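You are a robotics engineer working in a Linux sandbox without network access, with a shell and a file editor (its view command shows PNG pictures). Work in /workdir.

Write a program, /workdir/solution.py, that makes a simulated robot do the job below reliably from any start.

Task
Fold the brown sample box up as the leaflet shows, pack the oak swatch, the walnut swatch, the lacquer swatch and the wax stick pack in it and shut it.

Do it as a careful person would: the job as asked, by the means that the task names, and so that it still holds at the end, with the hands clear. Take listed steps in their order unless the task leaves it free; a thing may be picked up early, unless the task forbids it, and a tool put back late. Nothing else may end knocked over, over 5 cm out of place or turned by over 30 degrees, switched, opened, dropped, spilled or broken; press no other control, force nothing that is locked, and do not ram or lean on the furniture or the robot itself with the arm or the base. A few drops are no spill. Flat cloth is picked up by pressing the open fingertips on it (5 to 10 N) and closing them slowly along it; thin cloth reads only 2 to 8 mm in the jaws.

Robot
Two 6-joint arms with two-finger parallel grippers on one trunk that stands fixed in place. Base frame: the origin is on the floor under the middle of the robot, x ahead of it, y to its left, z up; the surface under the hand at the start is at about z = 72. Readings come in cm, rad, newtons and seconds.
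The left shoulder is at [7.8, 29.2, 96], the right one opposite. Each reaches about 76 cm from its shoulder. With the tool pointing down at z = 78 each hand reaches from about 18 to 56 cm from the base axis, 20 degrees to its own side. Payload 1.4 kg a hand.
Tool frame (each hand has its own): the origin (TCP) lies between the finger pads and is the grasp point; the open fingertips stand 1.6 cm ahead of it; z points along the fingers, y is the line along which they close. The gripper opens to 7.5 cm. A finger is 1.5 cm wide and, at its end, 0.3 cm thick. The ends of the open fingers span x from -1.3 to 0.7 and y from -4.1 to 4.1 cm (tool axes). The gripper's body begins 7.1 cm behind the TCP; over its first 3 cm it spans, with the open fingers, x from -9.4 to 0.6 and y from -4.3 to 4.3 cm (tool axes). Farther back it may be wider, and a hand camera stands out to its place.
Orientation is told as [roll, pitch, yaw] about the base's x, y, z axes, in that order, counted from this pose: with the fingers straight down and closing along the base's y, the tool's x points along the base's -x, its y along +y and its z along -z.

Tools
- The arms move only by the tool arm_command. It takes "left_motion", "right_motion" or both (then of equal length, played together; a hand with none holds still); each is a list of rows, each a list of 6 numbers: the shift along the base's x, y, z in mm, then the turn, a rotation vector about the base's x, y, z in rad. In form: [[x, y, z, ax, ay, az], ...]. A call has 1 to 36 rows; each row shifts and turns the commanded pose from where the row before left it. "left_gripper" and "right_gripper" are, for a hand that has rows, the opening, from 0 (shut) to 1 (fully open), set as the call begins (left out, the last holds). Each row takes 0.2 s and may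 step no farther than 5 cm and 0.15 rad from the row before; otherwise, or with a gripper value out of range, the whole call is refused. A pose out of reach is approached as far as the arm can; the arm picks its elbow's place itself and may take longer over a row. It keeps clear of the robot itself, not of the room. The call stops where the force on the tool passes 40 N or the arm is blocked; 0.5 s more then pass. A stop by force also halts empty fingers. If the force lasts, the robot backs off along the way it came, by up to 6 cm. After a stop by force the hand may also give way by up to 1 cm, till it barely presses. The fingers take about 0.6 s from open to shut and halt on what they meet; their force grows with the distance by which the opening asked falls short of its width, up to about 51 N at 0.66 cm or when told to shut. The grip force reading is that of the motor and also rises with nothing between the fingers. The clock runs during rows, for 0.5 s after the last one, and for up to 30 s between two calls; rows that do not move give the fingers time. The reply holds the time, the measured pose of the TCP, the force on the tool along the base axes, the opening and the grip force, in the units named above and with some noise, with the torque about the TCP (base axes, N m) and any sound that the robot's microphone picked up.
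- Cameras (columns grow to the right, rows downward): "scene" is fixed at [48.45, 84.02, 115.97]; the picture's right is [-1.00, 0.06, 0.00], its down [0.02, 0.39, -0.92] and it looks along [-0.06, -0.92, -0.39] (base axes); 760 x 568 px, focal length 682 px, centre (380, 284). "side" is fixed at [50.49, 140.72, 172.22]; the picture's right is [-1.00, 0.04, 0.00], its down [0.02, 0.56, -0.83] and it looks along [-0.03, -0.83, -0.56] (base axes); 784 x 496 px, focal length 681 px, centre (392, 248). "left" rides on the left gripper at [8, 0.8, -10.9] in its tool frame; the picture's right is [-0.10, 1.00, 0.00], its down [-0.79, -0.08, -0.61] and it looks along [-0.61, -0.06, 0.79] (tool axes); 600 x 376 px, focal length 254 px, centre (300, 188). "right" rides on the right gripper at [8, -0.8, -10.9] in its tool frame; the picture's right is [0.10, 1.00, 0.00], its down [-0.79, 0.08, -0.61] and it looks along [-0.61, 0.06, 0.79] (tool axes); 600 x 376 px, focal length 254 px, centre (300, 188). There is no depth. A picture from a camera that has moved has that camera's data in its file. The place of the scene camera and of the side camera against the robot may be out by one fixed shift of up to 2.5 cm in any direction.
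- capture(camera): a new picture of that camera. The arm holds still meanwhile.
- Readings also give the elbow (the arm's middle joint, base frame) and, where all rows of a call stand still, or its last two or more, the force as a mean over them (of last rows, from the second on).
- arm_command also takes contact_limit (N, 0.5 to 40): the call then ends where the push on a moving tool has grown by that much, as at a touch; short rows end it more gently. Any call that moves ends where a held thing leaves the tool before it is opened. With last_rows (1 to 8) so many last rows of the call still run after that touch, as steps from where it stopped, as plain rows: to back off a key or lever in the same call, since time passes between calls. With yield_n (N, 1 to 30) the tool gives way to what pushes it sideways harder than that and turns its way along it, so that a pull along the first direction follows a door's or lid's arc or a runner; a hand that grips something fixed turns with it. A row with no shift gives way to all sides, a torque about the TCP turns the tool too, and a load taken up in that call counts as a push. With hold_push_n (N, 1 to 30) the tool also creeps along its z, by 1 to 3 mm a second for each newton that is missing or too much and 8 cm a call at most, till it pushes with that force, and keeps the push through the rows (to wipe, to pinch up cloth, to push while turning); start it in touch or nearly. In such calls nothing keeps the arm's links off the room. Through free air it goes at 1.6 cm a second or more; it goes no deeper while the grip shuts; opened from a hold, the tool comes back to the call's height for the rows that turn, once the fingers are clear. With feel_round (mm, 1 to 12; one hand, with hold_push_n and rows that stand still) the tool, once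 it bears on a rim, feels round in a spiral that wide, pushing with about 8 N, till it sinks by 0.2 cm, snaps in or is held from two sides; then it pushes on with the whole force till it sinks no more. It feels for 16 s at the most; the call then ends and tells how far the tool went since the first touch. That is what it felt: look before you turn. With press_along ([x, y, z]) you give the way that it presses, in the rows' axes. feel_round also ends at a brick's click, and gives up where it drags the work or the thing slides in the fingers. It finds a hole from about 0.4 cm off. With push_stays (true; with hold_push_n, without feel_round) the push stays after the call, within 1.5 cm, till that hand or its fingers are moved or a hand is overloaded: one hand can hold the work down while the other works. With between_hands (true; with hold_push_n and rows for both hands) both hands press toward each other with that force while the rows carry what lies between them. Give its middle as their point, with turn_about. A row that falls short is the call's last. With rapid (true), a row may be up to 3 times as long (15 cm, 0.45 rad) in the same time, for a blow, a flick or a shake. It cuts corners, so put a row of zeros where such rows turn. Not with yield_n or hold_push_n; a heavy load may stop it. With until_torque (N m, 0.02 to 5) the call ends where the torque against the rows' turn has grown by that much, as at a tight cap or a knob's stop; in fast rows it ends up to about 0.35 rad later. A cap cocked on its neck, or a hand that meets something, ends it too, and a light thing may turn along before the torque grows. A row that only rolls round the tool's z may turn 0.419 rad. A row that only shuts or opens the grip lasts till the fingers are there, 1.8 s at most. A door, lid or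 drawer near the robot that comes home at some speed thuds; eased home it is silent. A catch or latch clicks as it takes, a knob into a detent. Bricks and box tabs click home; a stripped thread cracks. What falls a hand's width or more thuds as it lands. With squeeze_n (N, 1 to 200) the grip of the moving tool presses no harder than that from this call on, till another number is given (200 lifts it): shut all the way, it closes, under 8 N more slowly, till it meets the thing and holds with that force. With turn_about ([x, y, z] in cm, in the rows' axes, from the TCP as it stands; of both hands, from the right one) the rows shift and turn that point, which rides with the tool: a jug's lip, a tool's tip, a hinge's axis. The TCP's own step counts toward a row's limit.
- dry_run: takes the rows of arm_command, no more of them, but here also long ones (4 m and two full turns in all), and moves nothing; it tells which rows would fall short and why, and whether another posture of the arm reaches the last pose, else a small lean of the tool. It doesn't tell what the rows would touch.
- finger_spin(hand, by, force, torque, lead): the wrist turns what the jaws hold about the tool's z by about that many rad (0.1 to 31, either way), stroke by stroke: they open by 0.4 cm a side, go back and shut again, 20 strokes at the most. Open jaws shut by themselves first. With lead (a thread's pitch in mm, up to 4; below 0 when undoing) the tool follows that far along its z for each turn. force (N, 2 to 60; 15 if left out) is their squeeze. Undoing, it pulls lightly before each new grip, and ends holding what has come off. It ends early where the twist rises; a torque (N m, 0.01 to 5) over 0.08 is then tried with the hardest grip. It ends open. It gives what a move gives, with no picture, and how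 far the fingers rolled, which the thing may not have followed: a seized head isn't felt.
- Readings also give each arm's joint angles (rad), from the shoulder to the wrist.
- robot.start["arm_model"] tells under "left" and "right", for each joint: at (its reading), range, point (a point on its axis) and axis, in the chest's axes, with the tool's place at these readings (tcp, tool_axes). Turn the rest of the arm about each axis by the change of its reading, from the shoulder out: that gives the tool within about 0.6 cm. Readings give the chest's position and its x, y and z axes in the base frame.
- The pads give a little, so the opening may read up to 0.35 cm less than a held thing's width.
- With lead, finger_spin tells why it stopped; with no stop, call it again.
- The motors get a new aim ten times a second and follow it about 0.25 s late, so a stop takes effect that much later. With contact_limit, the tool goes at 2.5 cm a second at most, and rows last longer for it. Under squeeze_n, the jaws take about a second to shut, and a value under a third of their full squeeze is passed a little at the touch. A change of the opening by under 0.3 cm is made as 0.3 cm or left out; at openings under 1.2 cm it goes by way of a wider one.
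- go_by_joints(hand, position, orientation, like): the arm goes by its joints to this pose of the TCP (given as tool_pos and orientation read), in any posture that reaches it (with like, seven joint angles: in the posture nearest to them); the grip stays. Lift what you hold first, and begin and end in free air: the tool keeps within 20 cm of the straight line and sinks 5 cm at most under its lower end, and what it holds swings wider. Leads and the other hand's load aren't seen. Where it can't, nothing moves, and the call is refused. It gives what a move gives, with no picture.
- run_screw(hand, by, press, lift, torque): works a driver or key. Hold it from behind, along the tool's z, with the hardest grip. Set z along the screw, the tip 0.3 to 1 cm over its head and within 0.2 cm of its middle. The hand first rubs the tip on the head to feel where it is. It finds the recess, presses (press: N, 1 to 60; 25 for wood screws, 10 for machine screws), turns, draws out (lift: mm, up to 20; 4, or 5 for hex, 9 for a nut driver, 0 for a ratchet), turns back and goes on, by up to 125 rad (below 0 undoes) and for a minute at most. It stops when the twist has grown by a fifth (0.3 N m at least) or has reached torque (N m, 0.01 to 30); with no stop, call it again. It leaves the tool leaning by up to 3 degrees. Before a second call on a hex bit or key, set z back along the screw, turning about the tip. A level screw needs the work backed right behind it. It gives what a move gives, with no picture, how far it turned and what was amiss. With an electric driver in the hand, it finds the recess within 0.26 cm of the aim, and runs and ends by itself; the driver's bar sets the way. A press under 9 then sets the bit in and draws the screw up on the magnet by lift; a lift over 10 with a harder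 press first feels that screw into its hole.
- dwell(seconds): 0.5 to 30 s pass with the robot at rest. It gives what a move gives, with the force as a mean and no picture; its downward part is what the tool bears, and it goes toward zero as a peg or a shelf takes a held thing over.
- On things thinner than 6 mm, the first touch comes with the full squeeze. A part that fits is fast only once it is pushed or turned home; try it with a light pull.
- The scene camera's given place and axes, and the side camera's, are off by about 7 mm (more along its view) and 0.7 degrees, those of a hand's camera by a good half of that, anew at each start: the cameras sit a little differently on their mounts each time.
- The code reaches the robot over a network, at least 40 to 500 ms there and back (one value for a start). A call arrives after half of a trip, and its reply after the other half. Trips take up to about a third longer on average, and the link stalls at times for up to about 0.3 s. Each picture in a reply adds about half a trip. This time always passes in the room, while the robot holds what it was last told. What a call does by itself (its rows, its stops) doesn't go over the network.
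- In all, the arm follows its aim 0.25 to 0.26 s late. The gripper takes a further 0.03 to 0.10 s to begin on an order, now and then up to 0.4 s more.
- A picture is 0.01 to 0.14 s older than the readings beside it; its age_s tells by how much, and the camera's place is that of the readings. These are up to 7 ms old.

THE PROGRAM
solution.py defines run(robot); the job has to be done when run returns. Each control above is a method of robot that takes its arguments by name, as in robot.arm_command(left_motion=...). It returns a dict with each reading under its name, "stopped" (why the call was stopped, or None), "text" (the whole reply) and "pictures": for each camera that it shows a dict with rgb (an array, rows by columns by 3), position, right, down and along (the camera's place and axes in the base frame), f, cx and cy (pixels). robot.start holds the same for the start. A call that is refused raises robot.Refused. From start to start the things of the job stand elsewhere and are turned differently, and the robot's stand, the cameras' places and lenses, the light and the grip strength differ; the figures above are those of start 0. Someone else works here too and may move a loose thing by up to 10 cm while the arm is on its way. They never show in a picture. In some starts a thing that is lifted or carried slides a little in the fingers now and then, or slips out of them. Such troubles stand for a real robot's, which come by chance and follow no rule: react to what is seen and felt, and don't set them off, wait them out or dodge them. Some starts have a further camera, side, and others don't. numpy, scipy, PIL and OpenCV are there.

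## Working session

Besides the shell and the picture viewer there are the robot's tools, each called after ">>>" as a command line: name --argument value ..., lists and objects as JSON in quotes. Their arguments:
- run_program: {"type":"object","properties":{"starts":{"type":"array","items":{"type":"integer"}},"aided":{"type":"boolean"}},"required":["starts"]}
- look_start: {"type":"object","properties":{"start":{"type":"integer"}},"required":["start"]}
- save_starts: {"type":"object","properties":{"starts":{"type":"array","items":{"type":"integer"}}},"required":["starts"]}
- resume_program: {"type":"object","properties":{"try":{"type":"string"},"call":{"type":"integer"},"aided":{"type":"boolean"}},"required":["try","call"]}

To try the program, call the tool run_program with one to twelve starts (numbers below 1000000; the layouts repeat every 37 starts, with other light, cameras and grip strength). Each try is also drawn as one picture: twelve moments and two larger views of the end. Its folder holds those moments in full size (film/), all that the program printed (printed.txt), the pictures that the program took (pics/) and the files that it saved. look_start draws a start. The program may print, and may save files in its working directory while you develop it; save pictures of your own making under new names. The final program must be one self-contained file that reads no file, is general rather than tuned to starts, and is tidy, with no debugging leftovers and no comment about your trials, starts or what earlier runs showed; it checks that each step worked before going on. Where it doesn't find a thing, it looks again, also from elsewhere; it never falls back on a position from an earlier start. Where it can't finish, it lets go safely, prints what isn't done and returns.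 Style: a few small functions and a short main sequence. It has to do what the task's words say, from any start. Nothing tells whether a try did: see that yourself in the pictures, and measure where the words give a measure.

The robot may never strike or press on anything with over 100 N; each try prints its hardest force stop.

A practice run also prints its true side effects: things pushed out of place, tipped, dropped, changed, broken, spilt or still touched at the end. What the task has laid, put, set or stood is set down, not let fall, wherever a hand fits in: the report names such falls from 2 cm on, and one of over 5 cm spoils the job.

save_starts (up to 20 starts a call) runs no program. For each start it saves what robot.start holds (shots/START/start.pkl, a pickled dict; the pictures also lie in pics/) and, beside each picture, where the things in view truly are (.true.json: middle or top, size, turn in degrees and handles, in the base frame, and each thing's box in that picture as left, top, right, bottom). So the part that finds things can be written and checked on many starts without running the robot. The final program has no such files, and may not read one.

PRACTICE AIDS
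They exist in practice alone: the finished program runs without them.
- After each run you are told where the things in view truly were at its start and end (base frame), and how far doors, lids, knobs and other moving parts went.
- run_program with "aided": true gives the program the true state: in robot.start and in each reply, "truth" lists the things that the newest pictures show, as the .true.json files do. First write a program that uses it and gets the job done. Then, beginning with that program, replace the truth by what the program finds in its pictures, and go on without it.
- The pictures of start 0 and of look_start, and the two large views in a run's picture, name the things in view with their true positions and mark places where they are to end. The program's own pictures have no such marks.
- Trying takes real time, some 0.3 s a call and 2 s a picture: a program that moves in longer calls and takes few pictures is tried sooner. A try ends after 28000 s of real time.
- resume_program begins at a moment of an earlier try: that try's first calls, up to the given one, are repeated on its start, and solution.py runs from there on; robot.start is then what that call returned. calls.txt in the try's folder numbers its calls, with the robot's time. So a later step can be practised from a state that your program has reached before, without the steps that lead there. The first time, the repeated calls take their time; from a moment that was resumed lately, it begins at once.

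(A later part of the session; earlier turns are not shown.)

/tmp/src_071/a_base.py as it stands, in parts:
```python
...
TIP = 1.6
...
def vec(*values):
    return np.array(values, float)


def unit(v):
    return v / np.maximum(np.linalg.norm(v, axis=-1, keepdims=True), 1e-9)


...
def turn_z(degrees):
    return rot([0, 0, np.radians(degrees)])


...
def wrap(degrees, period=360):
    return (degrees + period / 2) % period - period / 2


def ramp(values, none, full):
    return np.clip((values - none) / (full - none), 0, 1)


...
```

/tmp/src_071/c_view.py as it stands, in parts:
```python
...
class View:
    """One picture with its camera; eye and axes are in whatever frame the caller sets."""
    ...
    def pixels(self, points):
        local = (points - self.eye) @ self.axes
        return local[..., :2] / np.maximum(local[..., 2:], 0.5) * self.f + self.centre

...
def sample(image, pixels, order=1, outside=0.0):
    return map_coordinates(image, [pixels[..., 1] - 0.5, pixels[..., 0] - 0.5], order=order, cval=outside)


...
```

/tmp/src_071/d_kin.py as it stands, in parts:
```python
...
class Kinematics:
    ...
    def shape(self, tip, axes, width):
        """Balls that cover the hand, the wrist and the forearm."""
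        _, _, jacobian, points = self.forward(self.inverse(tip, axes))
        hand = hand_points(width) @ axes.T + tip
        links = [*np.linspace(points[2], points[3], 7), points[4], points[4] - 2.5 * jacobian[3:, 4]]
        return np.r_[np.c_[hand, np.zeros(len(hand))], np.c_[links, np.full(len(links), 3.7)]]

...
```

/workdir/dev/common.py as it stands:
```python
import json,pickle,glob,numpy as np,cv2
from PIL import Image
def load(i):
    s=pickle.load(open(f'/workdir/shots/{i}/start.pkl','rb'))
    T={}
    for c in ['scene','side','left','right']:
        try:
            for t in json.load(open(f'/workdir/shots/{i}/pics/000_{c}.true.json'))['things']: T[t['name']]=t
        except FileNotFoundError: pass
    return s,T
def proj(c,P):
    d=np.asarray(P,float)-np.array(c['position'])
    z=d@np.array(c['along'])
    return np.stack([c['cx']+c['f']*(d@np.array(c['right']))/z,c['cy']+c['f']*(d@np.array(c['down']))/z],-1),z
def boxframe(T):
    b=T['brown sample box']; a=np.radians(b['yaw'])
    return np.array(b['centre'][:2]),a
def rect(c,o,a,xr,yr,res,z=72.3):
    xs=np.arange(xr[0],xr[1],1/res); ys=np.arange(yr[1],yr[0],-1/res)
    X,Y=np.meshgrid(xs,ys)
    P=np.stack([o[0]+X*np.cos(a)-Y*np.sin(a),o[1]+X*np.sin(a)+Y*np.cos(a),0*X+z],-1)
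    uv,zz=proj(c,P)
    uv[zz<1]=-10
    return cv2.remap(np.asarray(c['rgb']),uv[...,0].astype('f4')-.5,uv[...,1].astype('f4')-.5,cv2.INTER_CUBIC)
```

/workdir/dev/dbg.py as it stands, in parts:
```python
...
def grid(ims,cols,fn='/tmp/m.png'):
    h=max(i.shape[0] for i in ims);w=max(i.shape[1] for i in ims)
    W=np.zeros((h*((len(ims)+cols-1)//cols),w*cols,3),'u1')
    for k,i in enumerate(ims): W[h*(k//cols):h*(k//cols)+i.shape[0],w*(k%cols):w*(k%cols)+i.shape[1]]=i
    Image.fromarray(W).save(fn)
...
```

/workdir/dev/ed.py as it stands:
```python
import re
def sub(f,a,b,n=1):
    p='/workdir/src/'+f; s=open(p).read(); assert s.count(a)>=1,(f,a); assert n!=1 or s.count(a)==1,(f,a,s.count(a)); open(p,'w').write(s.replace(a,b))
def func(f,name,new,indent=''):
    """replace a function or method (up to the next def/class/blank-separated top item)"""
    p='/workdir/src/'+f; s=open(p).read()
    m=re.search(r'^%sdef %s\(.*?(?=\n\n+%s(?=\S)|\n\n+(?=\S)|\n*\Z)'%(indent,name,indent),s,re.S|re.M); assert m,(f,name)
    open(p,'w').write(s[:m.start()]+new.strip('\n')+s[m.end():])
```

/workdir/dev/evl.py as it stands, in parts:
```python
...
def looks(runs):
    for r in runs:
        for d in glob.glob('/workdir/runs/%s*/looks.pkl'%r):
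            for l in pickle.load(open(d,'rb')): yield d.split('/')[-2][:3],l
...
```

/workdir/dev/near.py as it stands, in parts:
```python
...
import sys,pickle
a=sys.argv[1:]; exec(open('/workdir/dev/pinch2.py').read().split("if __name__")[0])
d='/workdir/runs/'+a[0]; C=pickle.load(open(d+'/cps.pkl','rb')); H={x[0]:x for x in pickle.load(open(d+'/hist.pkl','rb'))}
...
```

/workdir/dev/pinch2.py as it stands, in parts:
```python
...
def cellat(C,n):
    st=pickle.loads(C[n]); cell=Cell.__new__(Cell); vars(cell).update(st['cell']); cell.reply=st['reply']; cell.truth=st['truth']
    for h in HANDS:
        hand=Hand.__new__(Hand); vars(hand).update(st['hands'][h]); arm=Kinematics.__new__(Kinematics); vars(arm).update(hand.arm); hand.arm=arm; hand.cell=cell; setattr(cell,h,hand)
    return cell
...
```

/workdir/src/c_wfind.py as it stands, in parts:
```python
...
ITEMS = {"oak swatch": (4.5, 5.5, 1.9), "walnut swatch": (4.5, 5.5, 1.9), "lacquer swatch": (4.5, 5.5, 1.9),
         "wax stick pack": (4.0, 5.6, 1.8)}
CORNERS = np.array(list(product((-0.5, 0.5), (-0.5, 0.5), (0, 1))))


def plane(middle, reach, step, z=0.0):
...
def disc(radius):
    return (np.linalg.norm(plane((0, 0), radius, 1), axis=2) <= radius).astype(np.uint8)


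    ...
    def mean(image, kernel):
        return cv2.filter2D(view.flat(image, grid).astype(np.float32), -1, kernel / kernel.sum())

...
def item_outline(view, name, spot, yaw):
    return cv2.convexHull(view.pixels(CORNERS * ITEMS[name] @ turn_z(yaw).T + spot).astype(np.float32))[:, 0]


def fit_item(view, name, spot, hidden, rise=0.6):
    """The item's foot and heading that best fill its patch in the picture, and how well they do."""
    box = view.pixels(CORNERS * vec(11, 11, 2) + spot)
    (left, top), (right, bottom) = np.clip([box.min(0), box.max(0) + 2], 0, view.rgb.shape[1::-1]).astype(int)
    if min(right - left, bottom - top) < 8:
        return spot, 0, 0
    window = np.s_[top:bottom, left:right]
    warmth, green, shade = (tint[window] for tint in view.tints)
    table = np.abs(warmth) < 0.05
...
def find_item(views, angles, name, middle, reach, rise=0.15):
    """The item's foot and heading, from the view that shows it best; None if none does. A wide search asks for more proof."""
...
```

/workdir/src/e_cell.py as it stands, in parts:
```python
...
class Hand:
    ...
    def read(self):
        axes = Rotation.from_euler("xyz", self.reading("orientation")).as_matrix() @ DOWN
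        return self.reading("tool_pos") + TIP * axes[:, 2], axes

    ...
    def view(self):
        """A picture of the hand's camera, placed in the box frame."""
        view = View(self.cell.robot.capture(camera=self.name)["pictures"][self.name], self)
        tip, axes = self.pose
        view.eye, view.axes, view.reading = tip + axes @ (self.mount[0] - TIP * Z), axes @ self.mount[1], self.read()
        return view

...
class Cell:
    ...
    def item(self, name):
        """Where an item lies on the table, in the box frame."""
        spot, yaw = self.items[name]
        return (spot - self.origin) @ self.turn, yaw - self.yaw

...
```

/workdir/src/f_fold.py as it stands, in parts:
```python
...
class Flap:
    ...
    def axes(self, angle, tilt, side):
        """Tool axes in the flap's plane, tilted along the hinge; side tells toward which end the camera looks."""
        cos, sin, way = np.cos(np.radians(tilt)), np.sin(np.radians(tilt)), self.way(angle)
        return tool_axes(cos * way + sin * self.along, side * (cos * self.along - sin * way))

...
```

View /tmp/m.png

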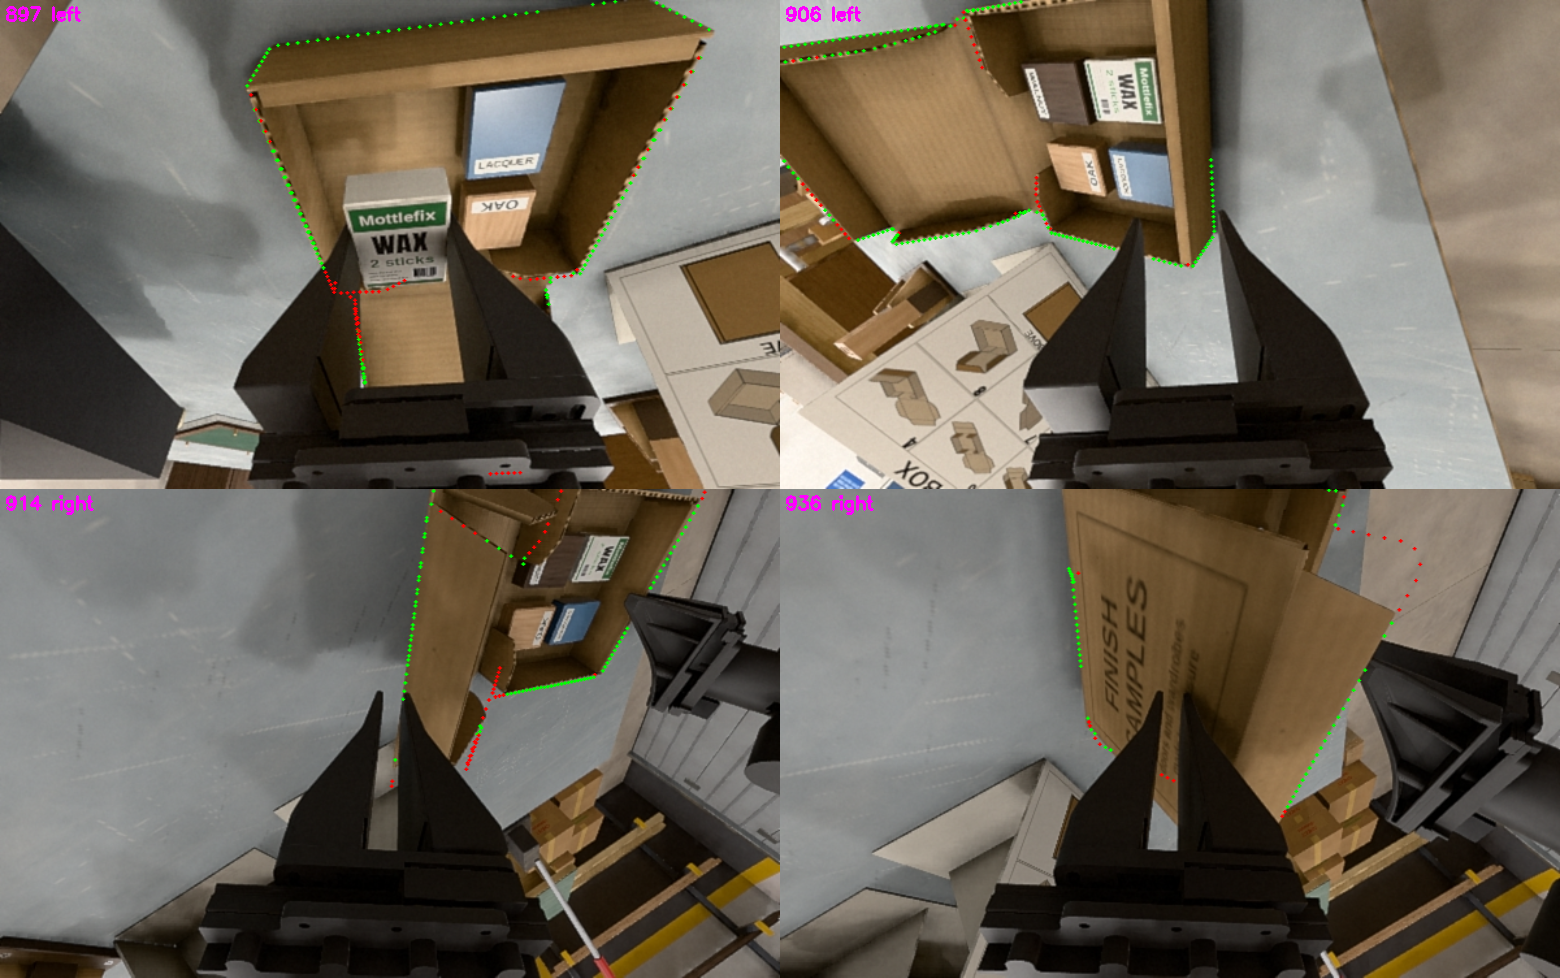

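```bash
cd /workdir; for r in 34 17 4 3; do ls runs/071_start$r/pics/*.png | wc -l; ls runs/071_start$r/pics | grep png | tr '\n' ' ' | sed 's/_left.png/l/g;s/_right.png/r/g;s/_scene.png/s/g' | cut -c1-900; echo; done; grep -E "sight" runs/071_start{34,17,4,3}/log.txt | awk '{print $3}' | tr '\n' ' '
```

```text
150
000l 000r 000s 000_side.png 003l 004r 009l 010r 011s 015r 033l 034r 038l 039r 040s 044r 058r 062l 076l 083l 090l 096l 103l 110l 116l 123l 129l 137l 138r 141l 142r 143s 146l 166l 170r 180r 184l 197l 199l 212l 214l 230l 233r 243r 246l 254r 268r 272l 281r 294r 299r 307l 320l 325r 335r 337r 347r 349r 355l 369l 374l 389l 391l 406l 408l 424l 427r 433l 450l 454r 461l 493r 505l 508r 518r 520r 532r 535r 547r 549r 566r 568r 588r 590r 601r 603r 615r 617r 636r 638r 650r 652r 663r 665r 681r 683r 704r 708l 715r 730r 735l 738l 745l 756l 759l 773l 775l 783l 793l 795l 810l 812l 819l 829l 833l 843l 844r 847l 848r 849s 852l 855l 864l 865r 868l 869r 870s 873l 876l 885l 886r 889l 890r 891s 894l 896l 906l 907r 910l 911r 912s 915l 917l 927l 928r 931l 932r 933s 936l 938l 

117
000l 000r 000s 000_side.png 003l 004r 008l 009r 010s 014r 026r 029r 049r 052r 073r 075r 096r 099r 109r 112l 124l 127l 144l 146l 164l 167r 187r 189r 207r 209r 219r 222l 228r 244r 248l 254r 267r 273r 282r 284r 291l 304l 309r 318r 320r 328l 343l 348r 357r 360l 376l 378l 395l 399r 405l 420l 425r 432l 463r 515l 516r 519l 520r 521s 524r 530l 560r 573l 576r 586r 588r 601r 603r 616r 618r 637r 639r 657r 659r 669r 671r 683r 685r 704r 706r 716r 719r 737r 739r 756r 759l 767r 783r 787l 791l 800l 813l 817l 826l 838l 841l 860l 864l 871l 880l 883l 895l 896r 899l 900r 901s 904l 906l 908l 910l 913l 915l 

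162
000l 000r 000s 000_side.png 003l 004r 008l 009r 010s 014r 027r 032l 049l 053r 064r 068l 082l 084l 1003l 1005l 1022r 1028r 1045l 1048l 105l 1065l 1068l 1082l 1085l 109r 1105l 1106r 1109l 1110r 1111s 1114l 1117l 1119l 1121l 1123l 1125l 130r 132r 143r 146l 154r 169r 174l 181r 197r 202r 212r 214r 220l 233l 238r 247r 249r 256l 269l 273r 282r 285l 300l 302l 321l 324r 330l 347l 351r 357l 386r 421l 424r 436r 438r 448r 450r 460r 463r 473r 475r 484r 486r 497r 499r 510r 512r 524r 527r 537r 539r 550r 552r 563r 570l 571r 574l 575r 576s 579r 589r 591r 601r 603r 615r 617r 628r 630r 647r 649r 667r 669r 680r 682r 692r 694r 708r 710r 722r 724r 736r 738r 750r 752r 763r 765r 776r 779r 790r 792r 804r 806r 817r 819r 834r 840l 841r 844l 845r 846s 849r 864r 866r 877r 880r 891r 893r 908r 910r 929r 931r 942r 946l 953r 969r 973l 978l 980l 982l 986l 993l 

173
000l 000r 000s 000_side.png 003l 004r 008l 009r 010s 014r 027r 030r 048r 051r 073r 075r 096r 098r 1003r 1019r 1023l 1025l 1032l 1042l 1044l 1057l 1059l 1066l 1076r 1078r 1086r 1096l 1099l 1108l 1109r 1112l 1113r 1114s 1117l 1118r 1121l 1122r 1123s 1126l 1127r 1130l 1131r 1132s 1135l 1136r 1139l 1140r 1141s 1144l 1145r 1148l 1149r 1150s 118r 120r 141r 143r 153r 155r 168r 170r 186r 188r 202r 204r 206r 209r 226r 236r 239l 245r 258r 264r 273r 276l 284r 296r 302r 311r 313r 321l 333l 338r 347r 349r 356l 371l 375r 384r 388l 403l 406l 421l 424r 430l 443l 448r 455l 482r 505l 509r 519r 521r 533r 535r 549r 552r 564r 566r 578r 580r 593r 595r 607r 609r 621r 623r 636r 638r 650r 652r 666r 672l 673r 676l 677r 678s 681r 693r 695r 707r 709r 722r 724r 736r 738r 752r 754r 766r 768r 783r 785r 802r 805r 825r 827r 839r 841r 852r 854r 868r 870r 889r 891r 904r 906r 918r 920r 927r 929r 938r 940r 957r 959r 972r 97

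681 684 702 705 719 721 738 740 755 757 773 777 796 799 817 820 838 840 859 861 880 882 yaw "solution.py", 737 741 762 766 787 790 808 812 828 831 852 854 856 858 861 863 yaw "solution.py", 920 925 927 929 933 949 951 968 974 991 994 1010 1013 1027 1030 1059 1062 1064 1066 1068 1070 yaw "solution.py", 177 179 182 970 972 989 991 1004 1006 1022 1024 1042 1045 
```

```bash
cd /workdir; cat > dev/mm.py <<'E'
import sys,glob,cv2,os,pickle,numpy as np
def picmap(r):
    d='/workdir/runs/'+r; H=pickle.load(open(d+'/hist.pkl','rb')); ns=[h[0] for h in H if h[1]=='capture']
    ps=sorted((p for p in glob.glob(d+'/pics/*.png') if not os.path.basename(p).startswith('000')),key=lambda p:int(os.path.basename(p).split('_')[0]))
    return dict(zip(ns,ps))
if __name__=='__main__':
    ims=[]
    for a in sys.argv[1:]:
        r,n=a.split(':'); im=cv2.imread(picmap(r)[int(n)]); cv2.putText(im,a,(5,20),0,.6,(255,0,255),2); ims.append(cv2.resize(im,(600,376)))
    while len(ims)%2: ims.append(ims[0]*0)
    cv2.imwrite('/tmp/m.png',np.vstack([np.hstack(ims[i:i+2]) for i in range(0,len(ims),2)]))
E
python3 dev/mm.py 071_start34:773 071_start34:777 071_start17:828 071_start17:831 071_start4:925 071_start4:933; cat dev/pinch2.py | head -20; cat dev/dbg.py | head -30
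```

```text
import sys,pickle
exec(open('/workdir/dev/dbg.py').read())
def cellat(C,n):
    st=pickle.loads(C[n]); cell=Cell.__new__(Cell); vars(cell).update(st['cell']); cell.reply=st['reply']; cell.truth=st['truth']
    for h in HANDS:
        hand=Hand.__new__(Hand); vars(hand).update(st['hands'][h]); arm=Kinematics.__new__(Kinematics); vars(arm).update(hand.arm); hand.arm=arm; hand.cell=cell; setattr(cell,h,hand)
    return cell
if __name__=='__main__':
  rows=[]
  for d in sorted(glob.glob('/workdir/runs/'+sys.argv[1]+'*')):
    C=pickle.load(open(d+'/cps.pkl','rb')); L=open(d+'/log.txt').read()
    for m in re.finditer(r'--- pinch (\w+) (\w+) (\S+) (\S+)\n(?:(?!---).*\n)*?  shut (\d+).*\n(?:(?!---).*\n)*?  rolled (\d+) (.*)\n',L):
        name,h,n=m[1],m[2],int(m[5]); o=''; 
        for k in (n-1,n):
            c=cellat(C,k); hand=getattr(c,h); f=Flap(c.angles,name); tip,ax=hand.pose
            lean=np.degrees(np.arcsin(ax[:,2]@f.out)); tq=hand.reading('wrist_torque')@c.turn@np.cross(f.out,Z)
            o+=' lean %.1f tq %.2f w %.1f'%(lean,tq,hand.width)
        a=re.search(r'\w+=(\d+)',m[7]); sh=hand.toward_shoulder(tip)
        if tip[2]<2: rows.append('%s %s %s%2s sh %4.0f now %2.0f'%(d[-2:],name,h[0],m[4],wrap(bearing(sh)-bearing(-f.out)),c.truth.get(name,{}).get('now',-1))+o+' z %.1f g %.0f -> %s'%(tip[2],hand.reading('grasp_force'),a[1] if a else 0))
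  print(*sorted(rows,key=lambda r:r[3:10]),sep='\n')
import os
import sys; sys.path.insert(0,'/workdir/dev')
from common import *
import glob
for f in sorted(glob.glob('/workdir/src/[a-y]_*.py')): exec(compile(open(f).read(),f,'exec'))
def draw(v,angles,sc=1):
    im=cv2.resize(v.rgb,None,fx=sc,fy=sc,interpolation=cv2.INTER_CUBIC)
    panel,points,at,normal,off,found=match_edges(v,angles,4)
    for a,o,f in zip(at,off,found): cv2.circle(im,(int(a[0]*sc),int(a[1]*sc)),1,(0,255,0) if f and abs(o)<1.6 else (255,0,0),-1)
    return im
def grid(ims,cols,fn='/tmp/m.png'):
    h=max(i.shape[0] for i in ims);w=max(i.shape[1] for i in ims)
    W=np.zeros((h*((len(ims)+cols-1)//cols),w*cols,3),'u1')
    for k,i in enumerate(ims): W[h*(k//cols):h*(k//cols)+i.shape[0],w*(k%cols):w*(k%cols)+i.shape[1]]=i
    Image.fromarray(W).save(fn)
def readpose(r,h): return vec(*r[h+'_tool_pos']),Rotation.from_euler('xyz',r[h+'_orientation']).as_matrix()@DOWN
np.set_printoptions(precision=2,suppress=True,linewidth=200)
```

View /tmp/m.png

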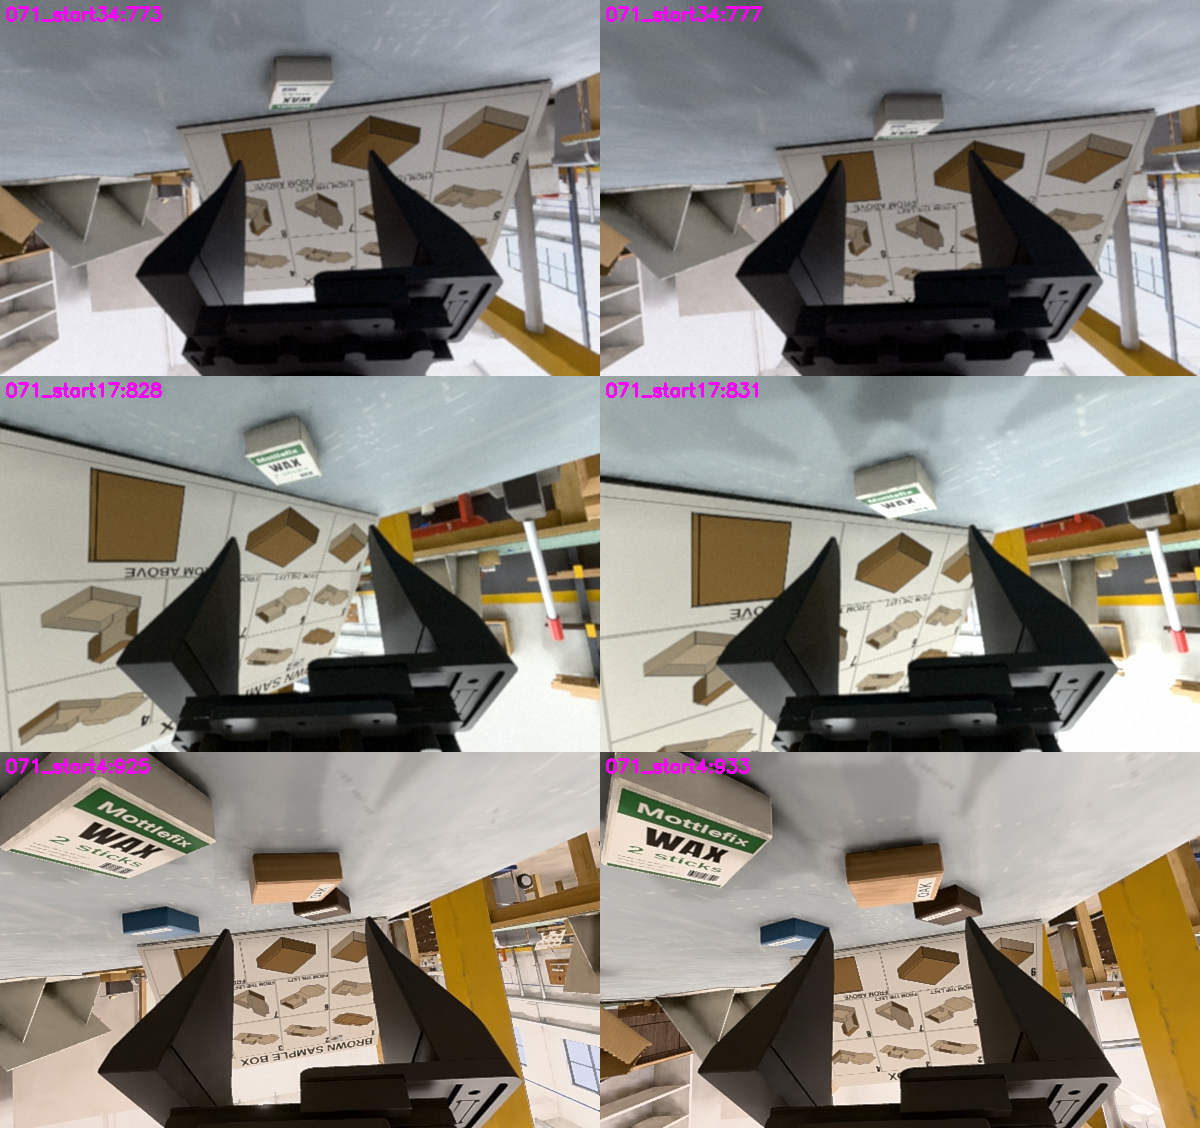

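```bash
cd /workdir; cat > dev/sights.py <<'E'
# sights.py RUN_startK:n ... : replay item sights; draw outlines -> /tmp/m.png
import sys,json,pickle
sys.path.insert(0,'/workdir/dev')
_a=sys.argv[1:]
exec(open('/workdir/dev/pinch2.py').read().split("if __name__")[0])
from mm import picmap
def pic(p):
    j=json.load(open(p[:-4]+'.json')); j['rgb']=np.array(Image.open(p).convert('RGB')); return j
_C={}
def sight(r,n):
    if r not in _C: _C[r]=pickle.load(open('/workdir/runs/%s/cps.pkl'%r,'rb')),picmap(r),open('/workdir/runs/%s/log.txt'%r).read()
    C,P,L=_C[r]; p=P[n]; name=re.search(r'sight %d ([a-z ]+?) (\[|None)'%n,L)[1]
    cell=cellat(C,n-1); hand=getattr(cell,'left' if 'left' in p else 'right'); v=View(pic(p),hand); tip,axes=hand.pose
    v.eye,v.axes=tip+axes@(hand.mount[0]-TIP*Z),axes@hand.mount[1]
    return cell,hand,v,name
def crop(v,name,outs,spot,extra=None):
    c=v.pixels(spot+Z); s=v.f/np.linalg.norm(spot-v.eye); R=int(6*s); sc=130/R
    M=np.array([[sc,0,130-c[0]*sc],[0,sc,100-c[1]*sc]]); M2=M.copy(); M2[:,2]+=sc/2-.5
    im=cv2.warpAffine(v.rgb if extra is None else extra,M2,(260,200),flags=cv2.INTER_LINEAR)
    for o,col in zip(outs,((255,0,0),(0,255,0))):
        if o: cv2.polylines(im,[np.round((item_outline(v,name,*o)*sc+M[:,2]-.5)*8).astype(np.int32)],True,col,1,cv2.LINE_AA,3)
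    return im
def allsights(run):
    return [(os.path.basename(d),int(n)) for d in sorted(glob.glob('/workdir/runs/%s*'%run)) for n in re.findall(r'sight (\d+)',open(d+'/log.txt').read())]
if __name__=='__main__':
    ims=[]
    for a in _a:
        r,n=a.split(':'); cell,hand,v,name=sight(r,int(n)); spot,yaw=cell.item(name)
        f=find_item([v],cell.angles,name,spot,14,0.5); im=crop(v,name,[f],spot)
        cv2.putText(im,'%s:%s z%.1f y%.0f'%(r[9:],n,f[0][2],wrap(f[1]-yaw,180)) if f else 'none',(3,14),0,.45,(255,0,255),1); ims.append(im)
        if os.environ.get('M'):
            w,g,s=v.tints; ims.append(crop(v,name,[f],spot,np.clip(np.dstack([128+w*700,128+g*700,128+s*120]),0,255).astype('u1')))
    grid(ims,6)
E
M=1 python3 dev/sights.py 071_start34:{773,777,799,840} 071_start17:{828,831,852,863} 071_start3:{1042,1045} 071_start4:{925,933,1062,1070,1013}
```

```text
(no output)
```

View /tmp/m.png

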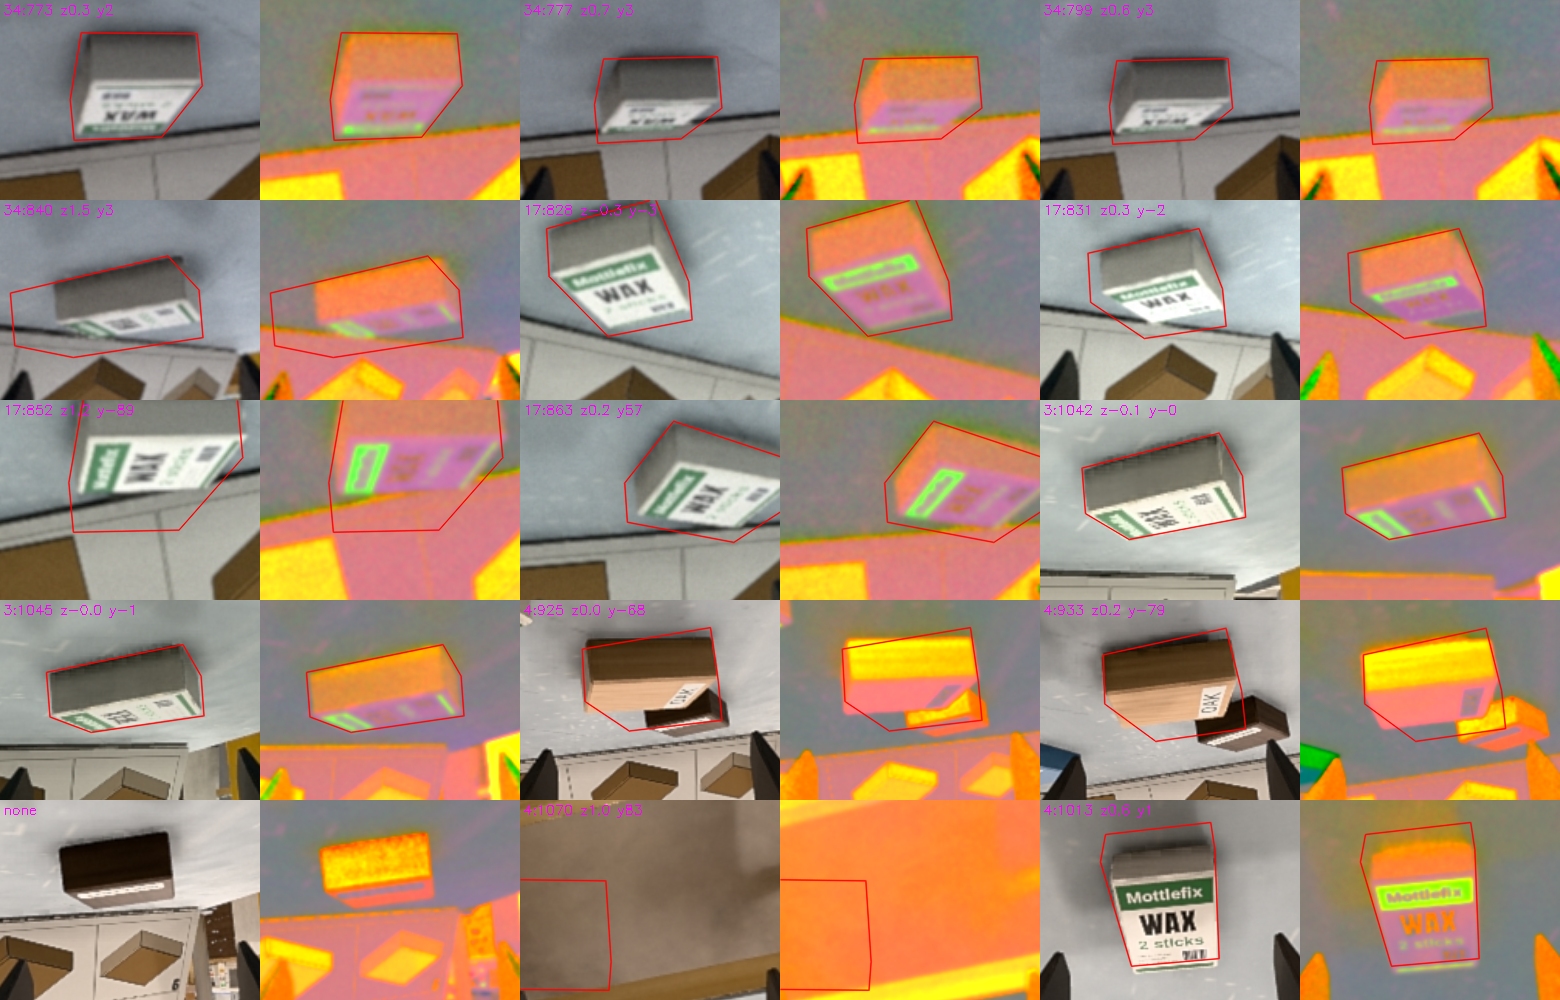

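```bash
cd /workdir; cp -r src /tmp/src_072a; cat > /tmp/e1.py <<'E'
exec(open('/workdir/dev/ed.py').read())
func('c_wfind.py','fit_item','''def item_colour(view, name, window):
    """How surely each pixel in a window of the picture belongs to the item."""
    warmth, green, shade = (tint[window] for tint in view.tints)
    table = np.abs(warmth) < 0.05
    warmth, glare = warmth - np.median(np.r_[0, warmth[table]]), ramp(shade - np.median(np.r_[0, shade[table]]), 0.04, 0.16)
    if "wax" in name:
        return np.maximum(ramp(warmth, 0.01, 0.07) * ramp(warmth, 0.4, 0.3), ramp(green, 0.04, 0.1))
    if "lacquer" in name:
        return np.maximum(ramp(warmth, -0.05, -0.33), 0.65 * glare * ramp(warmth, 0.04, 0.01))
    return np.maximum(ramp(warmth, 0.05, 0.33), ramp(shade, -0.5, -0.9) * (warmth > 0.03) * ("walnut" in name))


def item_edges(view, name, spot, yaw, reach):
    """For the item's edges that face the camera: their lengths (pixels) and how far each shows as a step in colour."""
    ends = CORNERS[EDGES] * ITEMS[name]
    eye = (view.eye - spot) @ turn_z(yaw) - ends.mean(1)
    ends = view.pixels(ends[(eye * np.sign(CORNERS[EDGES].mean(1) - Z / 2) > 0).any(1)] @ turn_z(yaw).T + spot)
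    along = ends[:, 1] - ends[:, 0]
    points, across = ends[:, :1] + np.linspace(0.08, 0.92, 8)[:, None] * along[:, None], reach * unit(along[:, None, ::-1] * vec(1, -1))
    steps = [weight * (sample(tint, points + across) - sample(tint, points - across)) for weight, tint in zip((2.5, 1, 1), view.tints)]
    return np.linalg.norm(along, axis=1), np.tanh(np.linalg.norm(steps, axis=0) / 0.3).mean(1)


def fit_item(view, name, spot, hidden, rise=0.6):
    """The item's foot and heading that best fill its patch in the picture and follow its edges, and how well they do."""
    box = view.pixels(CORNERS * vec(11, 11, 2) + spot)
    (left, top), (right, bottom) = np.clip([box.min(0), box.max(0) + 2], 0, view.rgb.shape[1::-1]).astype(int)
    if min(right - left, bottom - top) < 8:
        return spot, 0, 0
    window, scale = np.s_[top:bottom, left:right], view.f / np.linalg.norm(spot - view.eye)
    own = cv2.morphologyEx((item_colour(view, name, window) * ~hidden[window]).astype(np.float32), cv2.MORPH_CLOSE, disc(int(0.5 * scale)))
    gain = (2 * own - 1) * ~hidden[window]
    rows, columns = np.mgrid[window] + 0.5

    def filled(pose):
        outline = item_outline(view, name, pose[:3], 20 * pose[3])
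        depth = np.min([(rows - y) * dx - (columns - x) * dy for (x, y), (dx, dy) in zip(outline, unit(np.roll(outline, -1, 0) - outline))], 0)
        return (ramp(depth, -1, 1) * gain).sum(), cv2.contourArea(outline)

    def cost(pose, reach):
        lengths, steps = item_edges(view, name, pose[:3], 20 * pose[3], max(reach * scale, 1.2))
        return 0.5 * (pose[2] / rise) ** 2 - filled(pose)[0] / scale ** 2 - 1.2 * lengths @ (steps - 0.55) / scale

    def refined(pose):
        for reach, size in ((0.3, 0.5), (0.08, 0.2)):
            pose = minimize(cost, pose, (reach,), "Nelder-Mead", options=dict(initial_simplex=pose + np.r_[np.zeros((1, 4)), size * np.eye(4)], xatol=0.03, fatol=0.03)).x
        return pose

    starts = sorted((vec(*spot, yaw / 20) for yaw in range(0, 180, 15)), key=lambda pose: cost(pose, 0.5))
    other = next(start for start in starts if abs(wrap(20 * (start[3] - starts[0][3]), 180)) > 50)
    best = min(map(refined, (starts[0], other)), key=lambda pose: cost(pose, 0.08))
    return best[:3], 20 * best[3], np.divide(*filled(best))
''')
sub('c_wfind.py','''CORNERS = np.array(list(product((-0.5, 0.5), (-0.5, 0.5), (0, 1))))
''','''CORNERS = np.array(list(product((-0.5, 0.5), (-0.5, 0.5), (0, 1))))
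EDGES = np.array([(a, a + bit) for a in range(8) for bit in (1, 2, 4) if not a & bit])
''')
E
python3 /tmp/e1.py; time python3 dev/sights.py 071_start34:{773,777,796,799,838,840,861,882} 071_start17:{828,831,852,854,863} 071_start3:{1042,1045} 071_start4:{920,925,927,933,1059,1010,1013,1030,949}
```

```text
real	0m5.173s
user	0m5.263s
sys	0m0.068s
```

View /tmp/m.png

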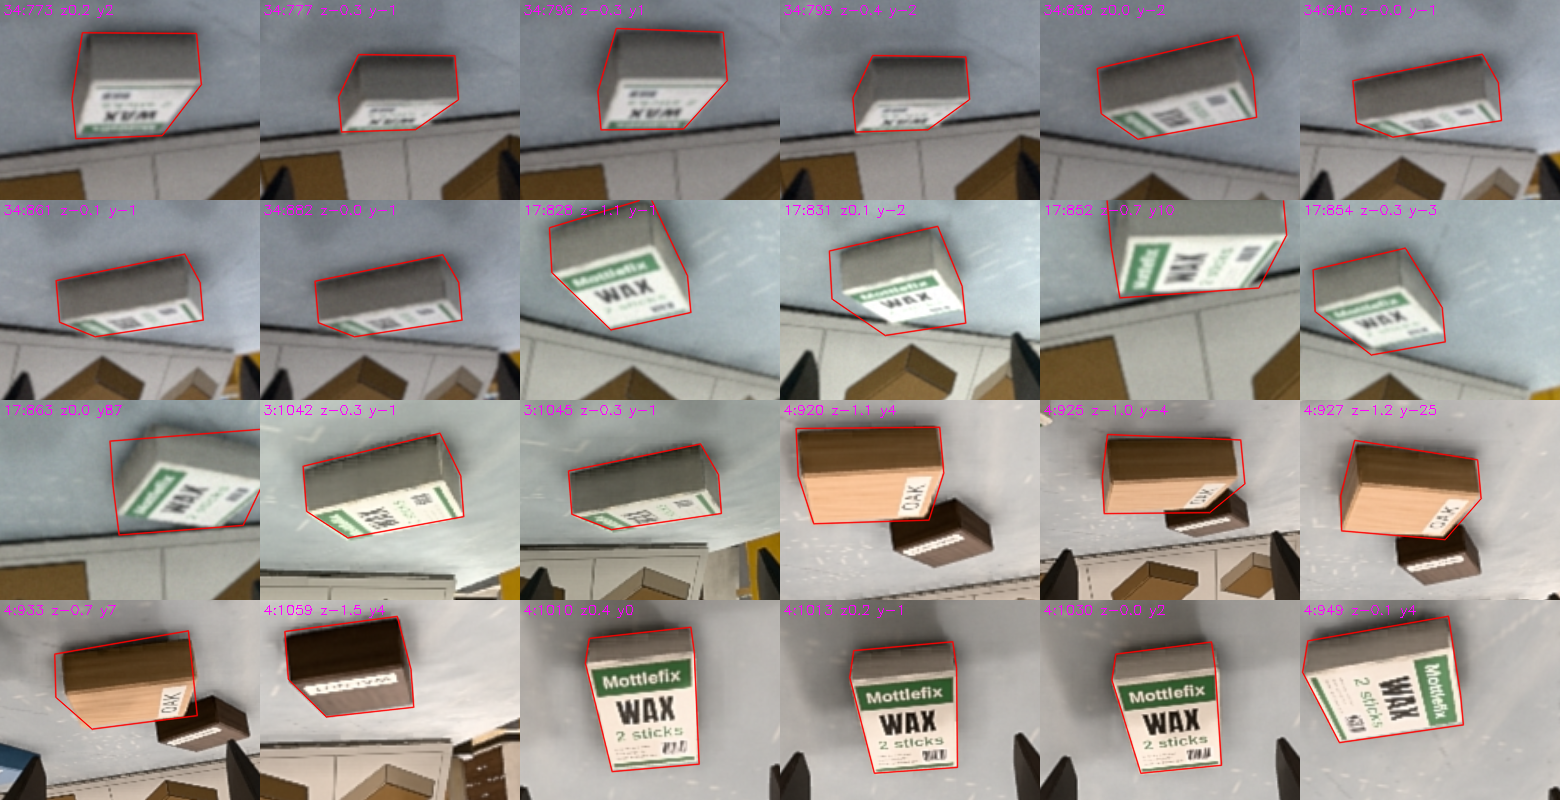

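```bash
cd /workdir; cat > /tmp/e1.py <<'E'
exec(open('/workdir/dev/ed.py').read())
sub('c_wfind.py','''    def refined(pose):
        for reach, size in ((0.3, 0.5), (0.08, 0.2)):
            pose = minimize(cost, pose, (reach,), "Nelder-Mead", options=dict(initial_simplex=pose + np.r_[np.zeros((1, 4)), size * np.eye(4)], xatol=0.03, fatol=0.03)).x
        return pose

    starts = sorted((vec(*spot, yaw / 20) for yaw in range(0, 180, 15)), key=lambda pose: cost(pose, 0.5))
    other = next(start for start in starts if abs(wrap(20 * (start[3] - starts[0][3]), 180)) > 50)
    best = min(map(refined, (starts[0], other)), key=lambda pose: cost(pose, 0.08))
    return best[:3], 20 * best[3], np.divide(*filled(best))
''','''    def refined(pose, reach):
        sight = unit(spot - view.eye)
        steps = np.array([np.zeros(4), [*sight * 3, 0], [*unit(np.cross(sight, Z)), 0], [*unit(sight * vec(1, 1, 0)), 0], [0, 0, 0, 1]])
        return minimize(cost, pose, (reach,), "Nelder-Mead", options=dict(initial_simplex=pose + 2 * reach * steps, xatol=0.03, fatol=0.03)).x

    rough = refined(min((vec(*spot, yaw / 20) for yaw in range(0, 180, 15)), key=partial(cost, reach=0.5)), 0.3)
    starts = [rough + vec(*farther * unit(spot - view.eye), swing / 20) for farther in (0, 1.2, 2.4) for swing in range(0, 180, 10)]
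    starts = [refined(start, 0.2) for start in sorted(starts, key=partial(cost, reach=0.25))[:6]]
    best = refined(min(starts, key=partial(cost, reach=0.12)), 0.08)
    return best[:3], 20 * best[3], np.divide(*filled(best))
''')
E
python3 /tmp/e1.py; sed -i 's/spot,14,0.5)/spot,14,0.8)/' dev/sights.py; time python3 dev/sights.py 071_start34:{773,777,796,799,838,840,861,882} 071_start17:{828,831,852,854,863} 071_start3:{1042,1045} 071_start4:{920,925,927,933,1059,1010,1013,1030,949}
```

```text
real	0m8.873s
user	0m9.011s
sys	0m0.072s
```

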